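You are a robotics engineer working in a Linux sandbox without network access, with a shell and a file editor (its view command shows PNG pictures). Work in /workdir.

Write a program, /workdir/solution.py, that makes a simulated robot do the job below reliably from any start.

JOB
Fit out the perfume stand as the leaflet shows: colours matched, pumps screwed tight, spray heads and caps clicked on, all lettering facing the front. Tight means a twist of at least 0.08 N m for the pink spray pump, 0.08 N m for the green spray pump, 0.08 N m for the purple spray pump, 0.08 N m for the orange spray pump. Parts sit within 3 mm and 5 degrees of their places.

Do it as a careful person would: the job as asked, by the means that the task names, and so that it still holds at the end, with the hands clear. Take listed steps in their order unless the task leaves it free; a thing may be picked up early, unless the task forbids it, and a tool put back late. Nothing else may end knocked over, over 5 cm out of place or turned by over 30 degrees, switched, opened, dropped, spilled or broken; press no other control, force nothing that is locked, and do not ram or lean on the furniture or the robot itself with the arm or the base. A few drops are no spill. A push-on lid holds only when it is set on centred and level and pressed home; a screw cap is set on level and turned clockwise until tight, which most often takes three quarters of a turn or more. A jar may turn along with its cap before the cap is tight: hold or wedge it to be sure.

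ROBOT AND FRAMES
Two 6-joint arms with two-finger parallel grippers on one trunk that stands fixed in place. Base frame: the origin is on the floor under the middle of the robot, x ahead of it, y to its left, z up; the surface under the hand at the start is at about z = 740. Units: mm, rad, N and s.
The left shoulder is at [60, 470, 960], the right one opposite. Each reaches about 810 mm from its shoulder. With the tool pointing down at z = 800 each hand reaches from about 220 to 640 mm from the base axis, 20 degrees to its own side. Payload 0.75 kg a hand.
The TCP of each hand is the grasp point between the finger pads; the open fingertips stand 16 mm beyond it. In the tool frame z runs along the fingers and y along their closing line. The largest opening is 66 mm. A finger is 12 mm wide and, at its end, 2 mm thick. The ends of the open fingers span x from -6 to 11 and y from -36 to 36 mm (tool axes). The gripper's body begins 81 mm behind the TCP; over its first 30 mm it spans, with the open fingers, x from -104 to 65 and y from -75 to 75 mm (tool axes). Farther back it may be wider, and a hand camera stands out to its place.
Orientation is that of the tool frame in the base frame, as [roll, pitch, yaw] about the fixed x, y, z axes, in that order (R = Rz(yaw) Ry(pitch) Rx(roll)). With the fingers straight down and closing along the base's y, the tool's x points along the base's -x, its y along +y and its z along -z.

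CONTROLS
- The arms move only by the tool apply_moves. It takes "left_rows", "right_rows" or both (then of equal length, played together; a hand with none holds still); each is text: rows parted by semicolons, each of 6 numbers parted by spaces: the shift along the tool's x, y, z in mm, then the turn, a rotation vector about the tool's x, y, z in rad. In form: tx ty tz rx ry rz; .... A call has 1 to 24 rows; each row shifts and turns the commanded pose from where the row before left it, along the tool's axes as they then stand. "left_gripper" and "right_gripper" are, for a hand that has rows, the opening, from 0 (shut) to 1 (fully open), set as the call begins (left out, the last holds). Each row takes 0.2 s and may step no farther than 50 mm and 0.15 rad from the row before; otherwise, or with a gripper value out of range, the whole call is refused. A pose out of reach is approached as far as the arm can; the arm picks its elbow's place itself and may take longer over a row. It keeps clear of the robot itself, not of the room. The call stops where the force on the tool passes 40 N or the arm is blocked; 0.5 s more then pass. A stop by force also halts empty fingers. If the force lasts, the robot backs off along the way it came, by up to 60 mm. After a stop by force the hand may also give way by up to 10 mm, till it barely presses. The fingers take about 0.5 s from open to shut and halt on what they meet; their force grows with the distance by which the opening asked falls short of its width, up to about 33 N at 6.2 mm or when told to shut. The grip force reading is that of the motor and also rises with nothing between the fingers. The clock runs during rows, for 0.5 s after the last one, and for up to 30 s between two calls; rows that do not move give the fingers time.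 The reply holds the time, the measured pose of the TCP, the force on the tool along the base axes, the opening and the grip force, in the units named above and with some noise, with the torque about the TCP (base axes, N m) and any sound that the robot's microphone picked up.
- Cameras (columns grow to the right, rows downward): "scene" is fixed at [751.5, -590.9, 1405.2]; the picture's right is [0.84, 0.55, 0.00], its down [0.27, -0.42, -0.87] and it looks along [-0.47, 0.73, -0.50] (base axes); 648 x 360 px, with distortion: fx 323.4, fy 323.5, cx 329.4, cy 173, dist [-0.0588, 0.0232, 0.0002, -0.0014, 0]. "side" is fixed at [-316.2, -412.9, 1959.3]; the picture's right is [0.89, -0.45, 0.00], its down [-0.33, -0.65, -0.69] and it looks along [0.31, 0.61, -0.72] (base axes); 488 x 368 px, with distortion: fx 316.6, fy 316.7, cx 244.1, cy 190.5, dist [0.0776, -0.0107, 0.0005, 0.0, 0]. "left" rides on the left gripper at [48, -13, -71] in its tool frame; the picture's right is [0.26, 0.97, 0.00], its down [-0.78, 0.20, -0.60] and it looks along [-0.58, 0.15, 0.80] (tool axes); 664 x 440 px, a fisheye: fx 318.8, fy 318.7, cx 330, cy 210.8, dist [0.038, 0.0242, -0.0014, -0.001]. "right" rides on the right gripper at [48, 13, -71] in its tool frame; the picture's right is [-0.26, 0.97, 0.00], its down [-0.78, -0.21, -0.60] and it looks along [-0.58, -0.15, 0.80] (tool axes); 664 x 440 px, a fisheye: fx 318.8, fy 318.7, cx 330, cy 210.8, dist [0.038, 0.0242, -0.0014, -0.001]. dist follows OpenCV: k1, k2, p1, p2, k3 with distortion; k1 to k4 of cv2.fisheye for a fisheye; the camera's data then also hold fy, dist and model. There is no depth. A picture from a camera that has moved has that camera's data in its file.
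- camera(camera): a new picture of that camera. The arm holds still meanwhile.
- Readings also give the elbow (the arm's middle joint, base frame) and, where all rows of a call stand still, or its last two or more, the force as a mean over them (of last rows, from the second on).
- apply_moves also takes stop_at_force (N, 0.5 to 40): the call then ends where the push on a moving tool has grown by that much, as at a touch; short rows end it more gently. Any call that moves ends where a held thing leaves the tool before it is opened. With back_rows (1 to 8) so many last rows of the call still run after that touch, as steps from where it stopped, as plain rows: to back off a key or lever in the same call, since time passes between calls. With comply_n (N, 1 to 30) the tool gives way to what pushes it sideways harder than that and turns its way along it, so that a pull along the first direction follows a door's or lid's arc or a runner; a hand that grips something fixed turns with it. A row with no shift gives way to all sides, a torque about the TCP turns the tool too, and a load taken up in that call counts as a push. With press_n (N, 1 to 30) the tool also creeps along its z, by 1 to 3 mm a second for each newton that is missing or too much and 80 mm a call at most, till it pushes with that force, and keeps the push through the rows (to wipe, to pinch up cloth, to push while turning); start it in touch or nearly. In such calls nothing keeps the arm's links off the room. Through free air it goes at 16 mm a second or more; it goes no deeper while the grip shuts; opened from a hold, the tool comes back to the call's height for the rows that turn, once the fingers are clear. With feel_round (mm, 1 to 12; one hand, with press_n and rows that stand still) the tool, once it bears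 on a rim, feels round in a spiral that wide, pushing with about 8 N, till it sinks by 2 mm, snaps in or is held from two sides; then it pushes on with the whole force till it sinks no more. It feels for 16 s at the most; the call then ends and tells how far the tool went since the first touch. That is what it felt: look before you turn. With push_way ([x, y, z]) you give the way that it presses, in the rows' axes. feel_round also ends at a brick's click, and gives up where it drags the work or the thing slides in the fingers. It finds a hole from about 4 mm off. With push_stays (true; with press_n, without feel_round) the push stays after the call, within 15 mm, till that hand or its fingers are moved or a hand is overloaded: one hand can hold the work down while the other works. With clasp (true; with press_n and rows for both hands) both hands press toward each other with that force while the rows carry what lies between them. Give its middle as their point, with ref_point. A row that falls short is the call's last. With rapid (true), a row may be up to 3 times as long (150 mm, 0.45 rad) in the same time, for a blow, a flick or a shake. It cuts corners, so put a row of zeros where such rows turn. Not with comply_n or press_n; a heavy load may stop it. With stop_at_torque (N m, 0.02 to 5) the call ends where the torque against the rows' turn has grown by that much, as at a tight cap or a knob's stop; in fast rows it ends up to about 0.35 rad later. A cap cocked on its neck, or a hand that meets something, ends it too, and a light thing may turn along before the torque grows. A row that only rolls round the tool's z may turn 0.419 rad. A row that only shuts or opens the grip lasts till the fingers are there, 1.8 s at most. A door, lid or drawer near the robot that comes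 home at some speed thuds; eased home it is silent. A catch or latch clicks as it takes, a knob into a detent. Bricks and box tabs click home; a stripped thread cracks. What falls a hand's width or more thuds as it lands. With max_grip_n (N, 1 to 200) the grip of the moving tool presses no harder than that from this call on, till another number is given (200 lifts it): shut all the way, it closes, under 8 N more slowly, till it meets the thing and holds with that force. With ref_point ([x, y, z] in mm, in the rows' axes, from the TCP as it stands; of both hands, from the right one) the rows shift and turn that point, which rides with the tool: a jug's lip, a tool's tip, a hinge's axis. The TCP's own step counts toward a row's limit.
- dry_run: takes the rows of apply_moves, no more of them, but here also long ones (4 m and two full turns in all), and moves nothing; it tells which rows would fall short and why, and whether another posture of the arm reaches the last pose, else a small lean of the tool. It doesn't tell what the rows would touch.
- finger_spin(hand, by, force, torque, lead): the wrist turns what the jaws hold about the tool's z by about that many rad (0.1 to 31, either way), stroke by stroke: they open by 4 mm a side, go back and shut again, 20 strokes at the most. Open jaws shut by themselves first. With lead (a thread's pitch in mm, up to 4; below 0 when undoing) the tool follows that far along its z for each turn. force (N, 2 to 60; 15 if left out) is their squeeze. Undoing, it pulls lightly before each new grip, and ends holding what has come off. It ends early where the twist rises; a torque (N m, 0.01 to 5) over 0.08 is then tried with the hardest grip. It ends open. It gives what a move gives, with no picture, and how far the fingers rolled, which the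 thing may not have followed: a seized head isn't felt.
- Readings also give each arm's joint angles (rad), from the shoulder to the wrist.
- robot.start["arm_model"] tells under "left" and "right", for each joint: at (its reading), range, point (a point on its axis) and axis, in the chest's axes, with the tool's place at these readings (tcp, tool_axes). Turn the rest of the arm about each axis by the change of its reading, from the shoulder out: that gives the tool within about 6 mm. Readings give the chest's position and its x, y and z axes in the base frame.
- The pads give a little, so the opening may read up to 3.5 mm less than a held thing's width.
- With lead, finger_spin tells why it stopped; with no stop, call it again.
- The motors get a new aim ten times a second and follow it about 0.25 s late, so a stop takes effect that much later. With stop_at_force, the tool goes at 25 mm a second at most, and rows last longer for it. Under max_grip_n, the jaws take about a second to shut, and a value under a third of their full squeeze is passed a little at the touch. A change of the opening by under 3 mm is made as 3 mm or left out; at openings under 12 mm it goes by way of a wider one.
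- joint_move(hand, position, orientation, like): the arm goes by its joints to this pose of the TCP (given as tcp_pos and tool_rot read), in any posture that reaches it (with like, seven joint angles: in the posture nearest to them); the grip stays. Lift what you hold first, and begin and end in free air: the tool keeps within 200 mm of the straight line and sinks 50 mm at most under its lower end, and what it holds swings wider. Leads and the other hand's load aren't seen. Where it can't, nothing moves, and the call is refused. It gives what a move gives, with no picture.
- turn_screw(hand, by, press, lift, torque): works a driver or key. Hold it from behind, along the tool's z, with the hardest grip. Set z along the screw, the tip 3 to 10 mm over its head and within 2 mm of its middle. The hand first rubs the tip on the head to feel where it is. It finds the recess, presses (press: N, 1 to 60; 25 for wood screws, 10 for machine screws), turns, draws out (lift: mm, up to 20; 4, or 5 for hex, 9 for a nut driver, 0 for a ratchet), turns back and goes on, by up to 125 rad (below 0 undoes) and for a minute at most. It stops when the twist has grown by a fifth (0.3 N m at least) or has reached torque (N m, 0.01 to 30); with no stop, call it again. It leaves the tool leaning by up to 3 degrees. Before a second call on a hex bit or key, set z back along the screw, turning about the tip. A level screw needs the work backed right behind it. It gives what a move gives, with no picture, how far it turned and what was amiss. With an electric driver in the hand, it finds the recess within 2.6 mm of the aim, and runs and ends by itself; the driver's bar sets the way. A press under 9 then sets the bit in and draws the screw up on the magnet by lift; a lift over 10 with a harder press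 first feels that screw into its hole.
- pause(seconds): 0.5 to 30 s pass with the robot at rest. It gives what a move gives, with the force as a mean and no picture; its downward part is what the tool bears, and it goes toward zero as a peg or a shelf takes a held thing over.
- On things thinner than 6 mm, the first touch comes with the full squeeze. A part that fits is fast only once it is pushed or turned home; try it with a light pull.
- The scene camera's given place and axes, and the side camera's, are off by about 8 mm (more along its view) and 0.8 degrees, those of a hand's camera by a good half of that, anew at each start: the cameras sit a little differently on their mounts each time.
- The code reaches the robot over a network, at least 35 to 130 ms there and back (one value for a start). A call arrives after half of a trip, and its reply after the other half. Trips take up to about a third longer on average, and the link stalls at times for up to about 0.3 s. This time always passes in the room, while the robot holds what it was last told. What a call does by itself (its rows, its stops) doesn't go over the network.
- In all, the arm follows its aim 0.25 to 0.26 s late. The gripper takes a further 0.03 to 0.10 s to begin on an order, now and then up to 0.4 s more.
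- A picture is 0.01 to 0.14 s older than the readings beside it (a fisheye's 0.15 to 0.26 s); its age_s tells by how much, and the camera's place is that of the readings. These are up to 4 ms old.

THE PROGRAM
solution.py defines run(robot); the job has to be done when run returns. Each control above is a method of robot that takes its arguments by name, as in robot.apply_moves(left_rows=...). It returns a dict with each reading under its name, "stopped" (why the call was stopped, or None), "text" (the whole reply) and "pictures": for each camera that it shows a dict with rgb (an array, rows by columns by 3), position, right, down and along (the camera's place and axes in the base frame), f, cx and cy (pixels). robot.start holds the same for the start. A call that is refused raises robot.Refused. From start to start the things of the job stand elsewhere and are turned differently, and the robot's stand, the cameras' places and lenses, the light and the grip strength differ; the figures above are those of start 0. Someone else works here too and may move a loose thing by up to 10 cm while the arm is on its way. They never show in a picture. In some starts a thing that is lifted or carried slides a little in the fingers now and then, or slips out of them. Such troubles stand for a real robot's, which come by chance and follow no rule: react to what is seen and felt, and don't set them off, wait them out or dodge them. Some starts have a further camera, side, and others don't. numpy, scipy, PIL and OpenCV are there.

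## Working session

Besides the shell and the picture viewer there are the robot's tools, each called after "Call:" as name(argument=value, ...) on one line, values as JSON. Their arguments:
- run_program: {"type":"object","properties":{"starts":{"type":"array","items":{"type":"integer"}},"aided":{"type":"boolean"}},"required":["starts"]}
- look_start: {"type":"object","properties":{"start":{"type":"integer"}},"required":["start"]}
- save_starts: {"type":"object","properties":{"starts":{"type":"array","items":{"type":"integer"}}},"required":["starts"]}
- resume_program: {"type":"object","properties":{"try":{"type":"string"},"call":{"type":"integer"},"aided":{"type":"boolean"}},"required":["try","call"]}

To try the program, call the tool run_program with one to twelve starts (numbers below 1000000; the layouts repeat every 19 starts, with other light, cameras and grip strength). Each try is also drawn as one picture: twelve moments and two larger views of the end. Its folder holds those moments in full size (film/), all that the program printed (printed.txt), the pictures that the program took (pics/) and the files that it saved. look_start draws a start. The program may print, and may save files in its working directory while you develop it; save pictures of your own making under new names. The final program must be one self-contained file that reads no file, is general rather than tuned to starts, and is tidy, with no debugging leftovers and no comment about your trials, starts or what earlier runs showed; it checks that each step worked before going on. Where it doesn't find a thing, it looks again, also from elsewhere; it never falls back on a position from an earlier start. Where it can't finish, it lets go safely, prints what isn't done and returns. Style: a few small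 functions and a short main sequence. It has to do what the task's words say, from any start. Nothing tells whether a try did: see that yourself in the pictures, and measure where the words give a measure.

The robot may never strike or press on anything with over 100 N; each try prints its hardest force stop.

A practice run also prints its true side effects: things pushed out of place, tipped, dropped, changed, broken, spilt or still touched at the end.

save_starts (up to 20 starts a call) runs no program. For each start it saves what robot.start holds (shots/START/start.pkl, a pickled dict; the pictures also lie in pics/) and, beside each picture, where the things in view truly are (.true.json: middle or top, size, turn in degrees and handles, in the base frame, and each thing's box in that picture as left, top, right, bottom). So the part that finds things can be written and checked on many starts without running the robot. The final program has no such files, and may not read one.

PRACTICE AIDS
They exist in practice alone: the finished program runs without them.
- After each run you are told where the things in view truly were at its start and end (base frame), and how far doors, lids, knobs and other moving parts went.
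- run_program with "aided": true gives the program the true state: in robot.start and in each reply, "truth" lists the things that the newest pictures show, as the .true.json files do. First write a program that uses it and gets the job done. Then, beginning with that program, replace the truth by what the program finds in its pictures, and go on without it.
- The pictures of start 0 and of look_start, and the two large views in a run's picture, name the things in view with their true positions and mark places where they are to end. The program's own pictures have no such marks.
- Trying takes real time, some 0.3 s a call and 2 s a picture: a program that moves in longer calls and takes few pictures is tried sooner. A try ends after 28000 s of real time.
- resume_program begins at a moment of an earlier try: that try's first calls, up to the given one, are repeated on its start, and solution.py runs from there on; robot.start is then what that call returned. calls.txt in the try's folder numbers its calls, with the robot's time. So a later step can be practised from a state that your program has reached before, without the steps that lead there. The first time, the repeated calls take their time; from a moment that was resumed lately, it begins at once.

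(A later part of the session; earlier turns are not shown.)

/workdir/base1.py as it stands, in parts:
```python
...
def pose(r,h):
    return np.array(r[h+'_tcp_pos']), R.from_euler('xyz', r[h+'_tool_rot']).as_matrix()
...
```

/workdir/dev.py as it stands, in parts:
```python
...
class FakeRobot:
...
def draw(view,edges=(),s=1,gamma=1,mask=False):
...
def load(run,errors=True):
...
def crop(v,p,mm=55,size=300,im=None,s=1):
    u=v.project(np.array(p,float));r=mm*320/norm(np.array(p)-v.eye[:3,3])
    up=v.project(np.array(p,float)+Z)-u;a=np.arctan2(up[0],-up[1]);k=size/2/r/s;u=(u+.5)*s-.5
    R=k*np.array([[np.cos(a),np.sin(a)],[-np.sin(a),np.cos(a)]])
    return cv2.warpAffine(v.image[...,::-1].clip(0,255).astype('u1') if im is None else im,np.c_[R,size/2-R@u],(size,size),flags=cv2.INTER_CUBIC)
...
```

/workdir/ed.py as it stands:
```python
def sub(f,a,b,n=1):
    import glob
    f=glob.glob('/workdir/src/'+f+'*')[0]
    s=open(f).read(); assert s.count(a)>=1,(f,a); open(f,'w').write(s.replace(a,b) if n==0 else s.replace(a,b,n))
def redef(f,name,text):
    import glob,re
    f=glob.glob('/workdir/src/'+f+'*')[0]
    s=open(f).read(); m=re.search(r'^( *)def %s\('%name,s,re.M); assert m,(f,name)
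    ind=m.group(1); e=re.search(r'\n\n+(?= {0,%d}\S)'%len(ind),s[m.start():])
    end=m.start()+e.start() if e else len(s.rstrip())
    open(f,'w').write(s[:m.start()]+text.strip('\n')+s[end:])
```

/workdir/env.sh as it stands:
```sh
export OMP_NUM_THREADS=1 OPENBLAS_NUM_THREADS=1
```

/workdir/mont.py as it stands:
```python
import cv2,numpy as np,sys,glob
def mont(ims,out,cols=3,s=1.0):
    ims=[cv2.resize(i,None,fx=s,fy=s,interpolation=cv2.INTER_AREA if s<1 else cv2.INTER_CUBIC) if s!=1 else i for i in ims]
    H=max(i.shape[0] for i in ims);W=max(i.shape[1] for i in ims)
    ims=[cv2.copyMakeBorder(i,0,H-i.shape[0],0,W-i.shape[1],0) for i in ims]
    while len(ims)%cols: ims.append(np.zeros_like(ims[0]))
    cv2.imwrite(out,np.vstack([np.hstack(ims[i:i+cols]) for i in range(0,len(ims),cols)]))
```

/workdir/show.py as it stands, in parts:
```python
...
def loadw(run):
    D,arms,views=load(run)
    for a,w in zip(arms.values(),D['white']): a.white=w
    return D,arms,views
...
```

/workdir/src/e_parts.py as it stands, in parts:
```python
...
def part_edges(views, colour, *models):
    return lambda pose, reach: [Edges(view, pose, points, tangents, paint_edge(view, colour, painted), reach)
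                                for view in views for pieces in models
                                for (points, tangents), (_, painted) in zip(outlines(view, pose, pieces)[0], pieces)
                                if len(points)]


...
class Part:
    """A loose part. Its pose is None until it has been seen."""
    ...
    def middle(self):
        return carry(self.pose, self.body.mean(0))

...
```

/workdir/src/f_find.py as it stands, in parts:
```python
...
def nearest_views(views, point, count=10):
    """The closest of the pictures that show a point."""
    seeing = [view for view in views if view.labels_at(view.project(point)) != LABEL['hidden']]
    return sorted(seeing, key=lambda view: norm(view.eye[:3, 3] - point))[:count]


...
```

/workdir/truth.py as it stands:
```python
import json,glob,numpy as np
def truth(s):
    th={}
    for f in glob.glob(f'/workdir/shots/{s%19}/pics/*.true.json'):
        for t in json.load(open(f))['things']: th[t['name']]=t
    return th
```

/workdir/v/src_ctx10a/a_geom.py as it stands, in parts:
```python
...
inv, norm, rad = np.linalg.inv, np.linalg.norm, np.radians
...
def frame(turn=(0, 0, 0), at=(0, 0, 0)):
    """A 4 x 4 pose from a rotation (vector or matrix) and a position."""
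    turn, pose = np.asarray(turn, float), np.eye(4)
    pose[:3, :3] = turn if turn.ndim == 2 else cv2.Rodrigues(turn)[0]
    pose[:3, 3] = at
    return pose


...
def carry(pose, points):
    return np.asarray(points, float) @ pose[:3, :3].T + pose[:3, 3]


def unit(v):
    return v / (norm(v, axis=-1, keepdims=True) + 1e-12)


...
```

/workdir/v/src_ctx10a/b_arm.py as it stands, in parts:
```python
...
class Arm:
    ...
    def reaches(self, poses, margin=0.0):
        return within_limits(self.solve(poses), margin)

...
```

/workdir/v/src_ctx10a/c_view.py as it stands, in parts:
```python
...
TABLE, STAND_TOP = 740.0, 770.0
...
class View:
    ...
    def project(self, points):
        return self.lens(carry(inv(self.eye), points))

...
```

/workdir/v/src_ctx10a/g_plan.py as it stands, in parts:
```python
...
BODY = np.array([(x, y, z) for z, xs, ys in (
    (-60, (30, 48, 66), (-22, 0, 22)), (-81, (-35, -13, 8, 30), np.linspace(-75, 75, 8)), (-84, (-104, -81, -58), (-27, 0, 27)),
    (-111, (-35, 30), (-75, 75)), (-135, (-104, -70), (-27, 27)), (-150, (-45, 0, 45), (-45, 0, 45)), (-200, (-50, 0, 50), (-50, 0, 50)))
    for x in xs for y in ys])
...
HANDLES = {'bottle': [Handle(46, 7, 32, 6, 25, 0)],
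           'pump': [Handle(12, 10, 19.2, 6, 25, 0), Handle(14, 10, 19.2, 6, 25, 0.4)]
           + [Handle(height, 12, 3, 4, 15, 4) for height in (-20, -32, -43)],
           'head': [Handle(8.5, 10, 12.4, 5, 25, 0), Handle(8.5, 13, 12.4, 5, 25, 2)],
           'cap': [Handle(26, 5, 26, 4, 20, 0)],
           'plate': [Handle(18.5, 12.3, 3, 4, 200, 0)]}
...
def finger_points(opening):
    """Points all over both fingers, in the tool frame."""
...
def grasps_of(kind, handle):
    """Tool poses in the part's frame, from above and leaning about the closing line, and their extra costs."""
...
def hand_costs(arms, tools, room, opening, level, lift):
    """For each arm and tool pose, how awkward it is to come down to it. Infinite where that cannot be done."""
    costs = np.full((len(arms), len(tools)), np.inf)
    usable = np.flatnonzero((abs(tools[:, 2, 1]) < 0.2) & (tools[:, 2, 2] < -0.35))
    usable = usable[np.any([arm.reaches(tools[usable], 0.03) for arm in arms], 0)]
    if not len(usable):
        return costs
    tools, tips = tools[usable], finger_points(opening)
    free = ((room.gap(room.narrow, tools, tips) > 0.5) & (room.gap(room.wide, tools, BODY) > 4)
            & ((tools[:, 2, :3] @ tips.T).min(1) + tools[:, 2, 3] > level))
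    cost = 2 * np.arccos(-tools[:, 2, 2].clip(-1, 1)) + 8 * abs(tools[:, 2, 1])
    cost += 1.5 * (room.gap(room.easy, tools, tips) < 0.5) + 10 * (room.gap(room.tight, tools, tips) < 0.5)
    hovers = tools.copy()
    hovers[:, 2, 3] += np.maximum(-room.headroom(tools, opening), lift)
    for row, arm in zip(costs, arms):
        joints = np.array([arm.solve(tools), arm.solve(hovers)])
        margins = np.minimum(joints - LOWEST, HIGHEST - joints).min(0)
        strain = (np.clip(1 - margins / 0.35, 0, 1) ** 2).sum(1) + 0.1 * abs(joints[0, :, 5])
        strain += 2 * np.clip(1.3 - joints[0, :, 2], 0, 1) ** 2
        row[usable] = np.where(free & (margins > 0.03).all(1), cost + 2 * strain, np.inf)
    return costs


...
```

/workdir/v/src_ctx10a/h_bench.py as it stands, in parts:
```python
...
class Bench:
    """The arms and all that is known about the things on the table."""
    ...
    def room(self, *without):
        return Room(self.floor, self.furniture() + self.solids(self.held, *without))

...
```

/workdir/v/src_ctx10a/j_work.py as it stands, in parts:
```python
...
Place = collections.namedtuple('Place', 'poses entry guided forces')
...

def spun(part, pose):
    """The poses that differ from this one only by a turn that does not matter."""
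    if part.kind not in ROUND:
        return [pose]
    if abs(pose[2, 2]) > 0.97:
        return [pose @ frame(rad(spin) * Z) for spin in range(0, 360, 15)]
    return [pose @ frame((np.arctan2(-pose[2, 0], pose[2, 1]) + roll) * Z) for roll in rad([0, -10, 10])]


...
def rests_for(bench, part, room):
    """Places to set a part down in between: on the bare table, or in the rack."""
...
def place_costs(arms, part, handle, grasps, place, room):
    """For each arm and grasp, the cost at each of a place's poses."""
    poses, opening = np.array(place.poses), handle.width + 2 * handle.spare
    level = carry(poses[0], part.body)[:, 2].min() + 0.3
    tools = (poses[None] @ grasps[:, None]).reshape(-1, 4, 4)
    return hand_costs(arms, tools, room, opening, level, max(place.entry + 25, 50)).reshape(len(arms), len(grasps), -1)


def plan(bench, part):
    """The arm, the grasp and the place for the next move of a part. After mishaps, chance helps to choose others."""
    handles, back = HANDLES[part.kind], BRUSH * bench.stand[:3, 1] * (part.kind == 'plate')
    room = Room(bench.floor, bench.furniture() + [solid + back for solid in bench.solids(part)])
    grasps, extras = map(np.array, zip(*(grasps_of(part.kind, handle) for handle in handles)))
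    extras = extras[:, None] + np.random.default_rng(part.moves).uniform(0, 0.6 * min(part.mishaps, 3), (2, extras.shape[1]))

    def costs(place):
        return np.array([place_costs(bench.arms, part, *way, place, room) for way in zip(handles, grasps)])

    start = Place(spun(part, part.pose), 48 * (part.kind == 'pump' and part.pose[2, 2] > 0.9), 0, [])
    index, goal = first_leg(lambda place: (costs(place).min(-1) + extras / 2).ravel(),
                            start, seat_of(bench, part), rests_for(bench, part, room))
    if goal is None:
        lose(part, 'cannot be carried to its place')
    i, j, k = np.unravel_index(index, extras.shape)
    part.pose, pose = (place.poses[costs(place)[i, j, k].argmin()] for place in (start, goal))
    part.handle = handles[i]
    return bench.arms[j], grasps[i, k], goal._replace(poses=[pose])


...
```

```bash
cd /workdir && . ./env.sh && grep -n -E 'purple pump' runs/022_start106/trace.txt | cut -c1-170 | head -8; cat > t66.py <<'E'
from dev import *
from show import loadw
D,arms,views=loadw('022_start106')
n=[x[2] for x in D['log'] if x[0]!='DBG' and x[3][0]=='identify' and x[3][1]=='purple pump']
print(n)
d=next(d for d in D['views'] if d['tag']=='work');P=d['poses']['purple pump'][0]
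print(P,[v for k,v in d['truth'].items() if 'purple' in k and 'pump' in k]); print({k:v[0][:3,3] for k,v in d['poses'].items()})
p=Part('pump','purple');p.pose=P
vs=nearest_views(views[:n[1]],p.middle(),4)
ims=[]
for v in vs:
    im=draw(v,part_edges([v],'purple',p.pieces)(P,2),2)
    for s in D['fixtures'][-2:]:
        cv2.polylines(im,[cv2.convexHull((2*v.project(s)).astype('i4'))],True,(255,255,0),1)
    ims.append(crop(v,p.middle(),90,380,im,2))
cv2.imwrite('v/show.png',np.hstack(ims))
E
timeout 200 python t66.py
```

```text
7:c59 t102 v28 identify purple pump ([447.87 -94.67 761.16] [-0.36 -0.9  -0.22]) [-0.11]
228:c385 t645 v85 TROUBLE the purple pump cannot be carried to its place 
229:c400 t679 v90 identify purple pump ([450.62 -96.55 760.1 ] [-0.36 -0.92 -0.17]) [-0.09]
231:c400 t679 v90 TROUBLE the purple pump cannot be carried to its place 
232:c414 t708 v95 identify purple pump ([450.75 -96.4  759.95] [-0.37 -0.91 -0.17]) [-0.09]
290:c496 t843 v107 TROUBLE the purple pump cannot be carried to its place 
291:c511 t876 v112 identify purple pump ([450.78 -96.62 759.98] [-0.36 -0.92 -0.18]) [-0.09]
293:c511 t876 v112 TROUBLE the purple pump cannot be carried to its place 
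[28, 90, 95, 112, 117, 122, 127, 132, 137]
[[  0.93  -0.07  -0.36 447.87]
 [ -0.37  -0.21  -0.9  -94.67]
 [ -0.01   0.97  -0.22 761.16]
 [  0.     0.     0.     1.  ]] [{'name': 'purple spray pump', 'centre': [447.0, -92.0, 763.0], 'size': [25.0, 25.0, 75.0], 'yaw': -113.0, 'tilt': 102, 'foot_top_z': [743.0, 783.0]}]
{'pink bottle': array([640.  , 400.09, 741.82]), 'green bottle': array([372.58, 424.48, 748.57]), 'purple bottle': array([474.1 , 291.66, 756.91]), 'orange bottle': array([382.49, 306.29, 748.42]), 'pink pump': array([ 479.12, -133.92,  802.82]), 'green pump': array([ 479.43, -224.34,  802.73]), 'purple pump': array([447.87, -94.67, 761.16]), 'orange pump': array([ 479.22, -179.42,  803.1 ]), 'pink head': array([ 339.43, -223.8 ,  749.14]), 'green head': array([339.69, -89.05, 747.63]), 'purple head': array([ 339.29, -178.9 ,  748.59]), 'orange head': array([ 337.48, -143.77,  748.85]), 'pink cap': array([ 404.34, -178.68,  748.59]), 'green cap': array([ 404.45, -133.86,  748.08]), 'purple cap': array([ 404.53, -223.76,  747.93]), 'orange cap': array([404.8 , -89.13, 747.97]), 'gold plate': array([311.5 , 331.14, 748.44])}
```

View /workdir/v/show.png

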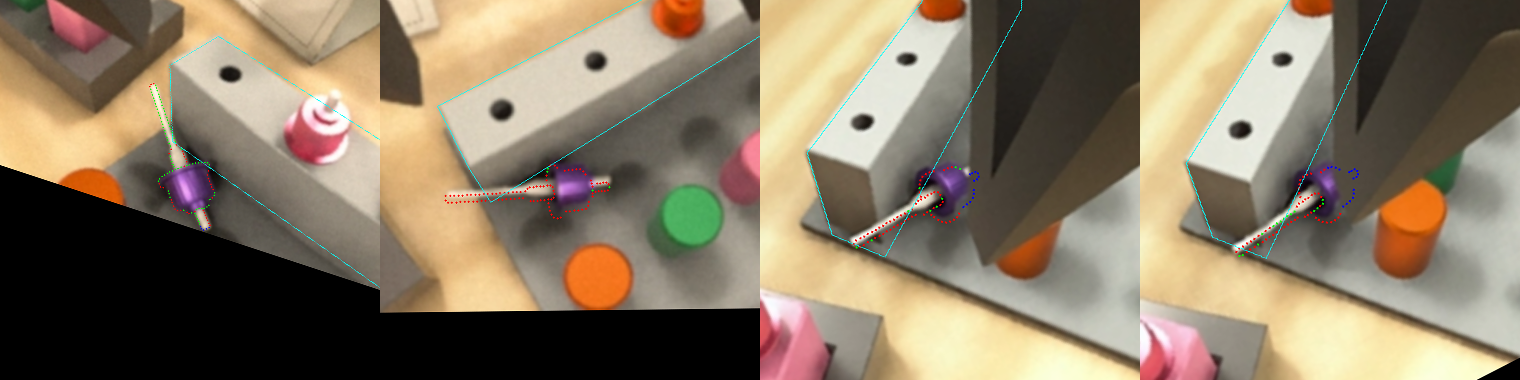

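```bash
cd /workdir && . ./env.sh && cat >> dev.py <<'E'
def bench_at(D,i):
    b=Bench(FakeRobot(D['start']));d=D['views'][i]
    for a,e,w in zip(b.arms,D['errors'],D['white']): a.errors,a.white=e,w
    for p in b.parts.values(): p.pose,p.fitted=d['poses'][p.name]
    b.stand,b.fixtures,b.bare,b.holes,b.holder,b.floor=d['stand'],D['fixtures'],D['bare'],D['holes'],D['holder'],TABLE
    return b
E
cat > e.py <<'E'
from ed import *
sub('j_','rad([0, -10, 10])','rad([0, -10, 10, -20, 20])')
sub('g_','(abs(tools[:, 2, 1]) < 0.2)','(abs(tools[:, 2, 1]) < 0.37)')
E
cat > t67.py <<'E'
import dev
from dev import *
dev.note=lambda *a: print(' ',*a,end='')
D=pickle.load(open('runs/022_start106/dev.pkl','rb'))
for i,P in [(84,None)]+[(84,x[3][2]) for x in D['log'] if x[0]!='DBG' and x[3][0]=='identify' and x[3][1]=='purple pump'][1:4]:
    b=bench_at(D,i);p=b.parts['pump','purple']
    if P is not None:
        z=P[1];x=unit(np.cross(Z,z));p.pose=frame(np.column_stack([x,np.cross(z,x),z]),P[0])
    t=time.time()
    try:
        arm,g,pl=plan(b,p);T=p.pose@g;print(arm.side,p.handle,'tool z',T[:3,2],'y',T[:3,1],'to',pl.poses[0][:3,3],pl.poses[0][:3,2],round(time.time()-t,1))
    except Trouble as e: print(e)
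E
timeout 200 python t67.py; python e.py; timeout 200 python t67.py
```

```text
  plan infthe purple pump cannot be carried to its place
  plan infthe purple pump cannot be carried to its place
  plan infthe purple pump cannot be carried to its place
  plan infthe purple pump cannot be carried to its place
  plan infthe purple pump cannot be carried to its place
  plan infthe purple pump cannot be carried to its place
  plan infthe purple pump cannot be carried to its place
  plan infthe purple pump cannot be carried to its place
```

```bash
cd /workdir && . ./env.sh && cat > t68.py <<'E'
import dev
from dev import *
D=pickle.load(open('runs/022_start106/dev.pkl','rb'))
b=bench_at(D,84);p=b.parts['pump','purple'];room=b.room(p)
print(D['fixtures'][-2].min(0),D['fixtures'][-2].max(0))
rests=rests_for(b,p,room);print(len(rests),len(b.bare))
for h in HANDLES['pump']:
    g,ex=grasps_of('pump',h);start=Place(spun(p,p.pose),0,0,[])
    c=place_costs(b.arms,p,h,g,start,room)
    poses=np.array(start.poses);tools=(poses[None]@g[:,None]);tips=finger_points(h.width+2*h.spare)
    gap=room.gap(room.narrow,tools,tips);body=room.gap(room.wide,tools,BODY);lev=(tools[...,2,:3]@tips.T).min(-1)+tools[...,2,3]-carry(poses[0],p.body)[:,2].min()
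    ok=(tools[...,2,2]<-.35)&b.arms[1].reaches(tools,.03)
    print(h,np.isfinite(c).sum(),c.min(),'ok',ok.sum(),'gap',(ok&(gap>.5)).sum(),'body',(ok&(gap>.5)&(body>4)).sum(),'lev',(ok&(gap>.5)&(body>4)&(lev>.3)).sum(),'best gap',gap[ok].max())
    if np.isfinite(c).any():
        rc=np.array([place_costs(b.arms,p,h,g,r,room).min(-1) for r in rests]);print('  rest',(rc+c.min(-1)).min())
E
timeout 200 python t68.py
```

```text
[ 463.88 -290.97  740.  ] [494.67 -67.29 801.  ]
398 41
Handle(height=12, depth=10, width=19.2, spare=6, force=25, cost=0) 0 inf ok 59 gap 0 body 0 lev 0 best gap -14.821037991243543
Handle(height=14, depth=10, width=19.2, spare=6, force=25, cost=0.4) 0 inf ok 61 gap 0 body 0 lev 0 best gap -13.501139604298373
Handle(height=-20, depth=12, width=3, spare=4, force=15, cost=4) 0 inf ok 57 gap 0 body 0 lev 0 best gap 0.3000231859386986
Handle(height=-32, depth=12, width=3, spare=4, force=15, cost=4) 0 inf ok 53 gap 0 body 0 lev 0 best gap -34.19285308479482
Handle(height=-43, depth=12, width=3, spare=4, force=15, cost=4) 0 inf ok 51 gap 0 body 0 lev 0 best gap -12.055507999294946
```

```bash
cd /workdir && . ./env.sh && cat > e.py <<'E'
from ed import *
sub('j_','def spun(part, pose):','def spun(part, pose, rolls=(0, -10, 10)):')
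sub('j_','rad([0, -10, 10, -20, 20])','rad(rolls)')
sub('j_','Place(spun(part, part.pose), 48','Place(spun(part, part.pose, range(-40, 41, 10)), 48')
sub('g_','(abs(tools[:, 2, 1]) < 0.37)','(abs(tools[:, 2, 1]) < 0.66)')
E
python e.py; sed -i 's/spun(p,p.pose)/spun(p,p.pose,range(-40,41,10))/' t68.py;  timeout 200 python t68.py; timeout 200 python t67.py
```

```text
[ 463.88 -290.97  740.  ] [494.67 -67.29 801.  ]
398 41
Handle(height=12, depth=10, width=19.2, spare=6, force=25, cost=0) 0 inf ok 99 gap 0 body 0 lev 0 best gap -14.821037991243543
Handle(height=14, depth=10, width=19.2, spare=6, force=25, cost=0.4) 0 inf ok 101 gap 0 body 0 lev 0 best gap -13.501139604298373
Handle(height=-20, depth=12, width=3, spare=4, force=15, cost=4) 3 16.49866398046943 ok 93 gap 4 body 2 lev 2 best gap 17.316272235386577
  rest 16.5193970942199
Handle(height=-32, depth=12, width=3, spare=4, force=15, cost=4) 0 inf ok 89 gap 0 body 0 lev 0 best gap -32.050723331815334
Handle(height=-43, depth=12, width=3, spare=4, force=15, cost=4) 6 16.76062463355868 ok 84 gap 7 body 3 lev 3 best gap 23.057476160621604
  rest 16.780748926216322
  plan 40.2right Handle(height=-20, depth=12, width=3, spare=4, force=15, cost=4) tool z [ 0.47 -0.16 -0.87] y [-0.76  0.43 -0.49] to [252.71  35.79 752.46] [ 0.85  0.49 -0.18] 3.0
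  plan infthe purple pump cannot be carried to its place
  plan infthe purple pump cannot be carried to its place
  plan infthe purple pump cannot be carried to its place
```

```bash
cd /workdir && wc -l src/*.py && cat src/a_geom.py src/b_arm.py
```

```text
   82 src/a_geom.py
  191 src/b_arm.py
  169 src/c_view.py
  108 src/d_stand.py
  148 src/e_parts.py
  245 src/f_find.py
  128 src/g_plan.py
  181 src/h_bench.py
  199 src/i_watch.py
  302 src/j_work.py
   49 src/k_main.py
 1802 total
"""Fits out the perfume stand: bottles, pumps, spray heads, caps and the name plate."""
import collections
import copy
import itertools

import cv2
import numpy as np
from scipy.spatial import ConvexHull, cKDTree
from scipy.spatial.transform import Rotation

inv, norm, rad = np.linalg.inv, np.linalg.norm, np.radians
X, Y, Z = np.eye(3)


# ---------------------------------------------------------------- geometry

def frame(turn=(0, 0, 0), at=(0, 0, 0)):
    """A 4 x 4 pose from a rotation (vector or matrix) and a position."""
    turn, pose = np.asarray(turn, float), np.eye(4)
    pose[:3, :3] = turn if turn.ndim == 2 else cv2.Rodrigues(turn)[0]
    pose[:3, 3] = at
    return pose


def shift(x=0, y=0, z=0):
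    return frame(at=(x, y, z))


def turn_of(pose):
    return Rotation.from_matrix(pose[:3, :3]).as_rotvec()


def carry(pose, points):
    return np.asarray(points, float) @ pose[:3, :3].T + pose[:3, 3]


def unit(v):
    return v / (norm(v, axis=-1, keepdims=True) + 1e-12)


def wrap(angle):
    return (angle + np.pi) % (2 * np.pi) - np.pi


def yaw_of(pose):
    return np.arctan2(pose[1, 0], pose[0, 0])


def between(a, b, share):
    """The pose that lies this share of the way from a to b."""
    pose = a @ frame(share * turn_of(inv(a) @ b))
    pose[:3, 3] = a[:3, 3] + share * (b[:3, 3] - a[:3, 3])
    return pose


# ---------------------------------------------------------------- arm kinematics

UPPER, CRANK, FOREARM, HAND = 300.0, 59.55, 300.0, 199.8
LOWEST = np.array([-2.9, -1.7, 0.42, -2.9, 0.2, -2.95])
HIGHEST = np.array([2.9, 1.17, 3.0, 2.9, 2.12, 2.95])


def forward(shoulder, q):
    return (frame(q[0] * Z, shoulder) @ frame(q[1] * Y) @ frame(q[2] * Y, (CRANK, 0, UPPER))
            @ frame(q[3] * Z) @ frame(q[4] * Y, (0, 0, FOREARM)) @ frame(q[5] * Z) @ shift(z=HAND))


def inverse(shoulder, poses):
    """Joint angles (elbow up, wrist bent down) for one or many tool poses; NaN where out of reach."""
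    axes = poses[..., :3, :3]
    x, y, z = np.moveaxis(poses[..., :3, 3] - HAND * axes[..., 2] - shoulder, -1, 0)
    out, link, crank = np.hypot(x, y), np.hypot(UPPER, CRANK), np.arctan2(CRANK, UPPER)
    with np.errstate(invalid='ignore'):
        bend = np.arccos((out ** 2 + z ** 2 - link ** 2 - FOREARM ** 2) / (2 * link * FOREARM))
    waist = np.arctan2(y, x)
    lean = np.arctan2(out, z) - np.arctan2(FOREARM * np.sin(bend), link + FOREARM * np.cos(bend))
    cw, sw, cp, sp = np.cos(waist), np.sin(waist), np.cos(lean + bend), np.sin(lean + bend)
    forearm = np.stack([np.stack([cw * cp, sw * cp, -sp], -1), np.stack([-sw, cw, 0 * cw], -1),
                        np.stack([cw * sp, sw * sp, cp], -1)], -2)
    w = forearm @ axes
    return np.stack([waist, lean - crank, bend + crank, np.arctan2(w[..., 1, 2], w[..., 0, 2]),
                     np.arccos(np.clip(w[..., 2, 2], -1, 1)), np.arctan2(w[..., 2, 1], -w[..., 2, 0])], -1)


# ---------------------------------------------------------------- one arm

OPEN = 66.0
FRICTION = np.array([2.1, 18.5, 6.6, 4.0, 3.6, 3.0]) / 1000
STIFFNESS = np.array([43, 265, 227, 78, 37, 10.4]) * 1000
STILL = '0 0 0 0 0 0'


class Trouble(Exception):
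    """A step did not work out."""


class NoWay(Trouble):
    """No free path was found, and nothing has moved."""


class Blocked(Trouble):
    """The hand was kept from a place."""


def within_limits(q, margin=0.0):
    return ((q > LOWEST + margin) & (q < HIGHEST - margin)).all(-1)


def read_pose(reply, side):
    return frame(Rotation.from_euler('xyz', reply[side + '_tool_rot']).as_matrix(), reply[side + '_tcp_pos'])


def joint_path(stops):
    """Joint angles, one set for each row, that lead through the stops."""
    path = []
    for start, end in zip(stops, stops[1:]):
        count = int(np.ceil(max(abs(end - start) / [0.07, 0.06, 0.08, 0.12, 0.12, 0.13]) - 1e-6))
        path += [start + (end - start) * (i + 1) / count for i in range(count)]
    return np.array(path or stops[-1:])


class Arm:
    """Moves a hand in true coordinates. Its errors are those of the joints, the base, the camera and the lens."""

    def __init__(self, robot, side):
        start = robot.start
        self.robot, self.side, self.sign = robot, side, 1 if side == 'left' else -1
        self.shoulder = np.add(start['chest position'], start['arm_model'][side]['point'][1])
        picture = start['pictures'][side]
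        axes = Rotation.from_matrix(np.column_stack([picture[k] for k in ('right', 'down', 'along')]))
        self.drawn_mount = inv(read_pose(start, side)) @ frame(axes.as_matrix(), picture['position'])
        self.errors, self.white, self.snaps = np.zeros(16), np.ones(3), 0
        self.read(start)
        self.aim = self.joints

    def read(self, reply):
        self.reply, self.snaps = reply, self.snaps + ('snap' in reply['text'].partition('heard')[2])
        self.joints = inverse(self.shoulder, read_pose(reply, self.side))
        self.opening = reply[self.side + '_opening']

    def tool(self, joints=None, errors=None):
        errors = self.errors if errors is None else errors
        return forward(self.shoulder + errors[6:9], (self.joints if joints is None else joints) + errors[:6])

    def mount(self, errors=None):
        errors = self.errors if errors is None else errors
        return self.drawn_mount @ frame(errors[12:15], errors[9:12])

    def solve(self, poses):
        return inverse(self.shoulder + self.errors[6:9], poses) - self.errors[:6]

    def reaches(self, poses, margin=0.0):
        return within_limits(self.solve(poses), margin)

    def lag(self, joints):
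        """How far each joint's aim must lead it to overcome friction, and the sag under gravity."""
        spread = (norm(carry(self.tool(joints), -100 * Z)[:2] - self.shoulder[:2]) - 450) / 100
        shoulder = np.eye(6)[1] * spread / 1000
        return FRICTION + 3.4 * shoulder, -4.5 * shoulder

    def preload(self, joints, force):
        """How far each joint's aim must lead it for the fingertips to push down with this force."""
        heights = [carry(self.tool(joints + 1e-4 * nudge), 10 * Z)[2] for nudge in np.eye(7, 6)]
        return force * (heights[6] - np.array(heights[:6])) / 1e-4 / STIFFNESS

    def play(self, rows, **options):
        for first in range(0, len(rows), 24):
            self.read(self.robot.apply_moves(**{self.side + '_rows': ';'.join(rows[first:first + 24])}, **options))
            if self.reply['stopped']:
                self.aim = self.joints
                raise Blocked('the %s arm was %s' % (self.side, self.reply['stopped']))

    def send(self, aims, rest=0, **options):
        """Sets the joints' aims one after the other, as rows."""
        pose, rows = forward(self.shoulder, self.aim), []
        for self.aim in aims:
            goal = forward(self.shoulder, self.aim)
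            count = int(max(norm(goal[:3, 3] - pose[:3, 3]) / 48, norm(turn_of(inv(pose) @ goal)) / 0.145)) + 1
            for left in range(count, 0, -1):
                step = inv(pose) @ between(pose, goal, 1 / left)
                rows.append(' '.join('%.5f' % v for v in (*step[:3, 3], *turn_of(step))))
                pose = pose @ step
        self.play(rows + [STILL] * rest, **options)

    def outcome(self, aims):
        """Where friction leaves the joints after these aims."""
        joints = self.joints
        for aim in aims:
            band, sag = self.lag(joints)
            joints = np.clip(joints, aim - sag - band, aim - sag + band)
        return joints

    def drive(self, aims, rest=0, **options):
        """Sends aims, and learns from where the joints come to rest how far the true aim has strayed."""
        begin, expected = self.joints, self.outcome(aims)
        self.send(aims, rest, **options)
        band, sag = self.lag(self.joints)
        lead = np.where(abs(self.joints - begin) > 0.002, self.aim - expected, self.aim - self.joints) - sag
        self.aim = self.joints + sag + np.clip(lead, -band, band)

    def lead(self, path):
        """The aims that take the joints along a path against their friction."""
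        band, sag = self.lag(self.joints)
        last, slack, aims = self.joints, np.clip((self.aim - self.joints - sag) / band, -1, 1), []
        for q in path:
            moves = abs(q - last) > 0.0008
            slack, last = np.where(moves, np.sign(q - last), slack), np.where(moves, q, last)
            band, sag = self.lag(q)
            aims.append(last + sag + slack * band)
        return aims

    def follow(self, path, rest=0, **options):
        self.drive(self.lead(path), rest, **options)

    def straight(self, goal, step):
        here = self.tool()
        count = int(max(norm(goal[:3, 3] - here[:3, 3]) / step, norm(turn_of(inv(here) @ goal)) / 0.1)) + 1
        path = self.solve(np.array([between(here, goal, (i + 1) / count) for i in range(count)]))
        if not within_limits(path, -0.06).all():
            raise NoWay('the %s hand cannot reach there' % self.side)
        return path

    def line(self, goal, step=12.0, **options):
        self.follow(self.straight(goal, step), **options)

    def glide(self, point, spot):
        """Lowers a point of the tool to a spot, with rows that do not turn: those are the most exact. Gives the miss."""
        aimed, here = forward(self.shoulder, self.aim), carry(self.tool(), point)
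        way, move, aims = np.r_[spot[:2], min(spot[2], here[2] - 0.2)] - here, np.zeros(3), []
        for share in np.linspace(0, 1, int(norm(way) / 4) + 2)[1:]:
            for _ in range(20):
                aim = inverse(self.shoulder, shift(*move) @ aimed)
                if np.isnan(aim).any():
                    raise NoWay('the %s hand cannot reach there' % self.side)
                move = move + 0.7 * (here + share * way - carry(self.tool(self.outcome(aims + [aim])), point))
            aims.append(aim)
        self.drive(aims)
        note('glide', move, carry(self.tool(), point) - spot)
        return carry(self.tool(), point) - spot

    def descend(self, goal, point, tolerance):
        """Comes down to a pose, most exactly with one point of the tool, and gives the miss there."""
        wrist = carry(goal, -HAND * Z) - self.shoulder
        slant = Z + 0.12 * np.sign(wrist[2]) * unit(wrist * [1, 1, 0])  # This keeps the elbow turning one way.
        self.line(shift(*17 * slant) @ goal)
        note('lead', carry(self.tool(), point) - carry(goal, point))
        for height in (8, 0, -0.5):
            miss = self.glide(point, carry(goal, point) + height * slant)
            if miss[2] > 7.5 or not height and norm(miss[:2]) < tolerance and miss[2] < 1.5:
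                break
        return miss + height * slant

    def push(self, height, force):
        """Goes straight down towards a height and ends with a downward force. Gives the height that is left."""
        aims = self.lead(self.straight(shift(z=min(height - self.tool()[2, 3], -1)) @ self.tool(), 3))
        self.send(aims + [aims[-1] + self.preload(self.joints, share * force)
                          for share in np.linspace(0, 1, int(force / 4) + 2)[1:]], 1)
        note('push', force, self.tool()[2, 3] - height, self.reply[self.side + '_contact_force'], self.snaps)
        return self.tool()[2, 3] - height

    def roll(self, angle, step, sink=0.0, **options):
        """Turns the last joint alone. Gives the twist that it is left with."""
        count = int(abs(angle) / step) + 1
        self.aim = inverse(self.shoulder, forward(self.shoulder, self.aim) @ frame(angle * Z, sink * Z))
        self.play(['0 0 %.4f 0 0 %.5f' % (sink / count, angle / count)] * count, **options)
        return self.reply[self.side + '_wrist_torque'][2]

    def relax(self):
        """Takes the load off the joints without moving them."""
        self.send(np.linspace(self.aim, self.joints + self.lag(self.joints)[1], 3)[1:])

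    def grip(self, width, rest=3, **options):
        self.send([], rest, **{self.side + '_gripper': min(width / OPEN, 1)}, **options)
```

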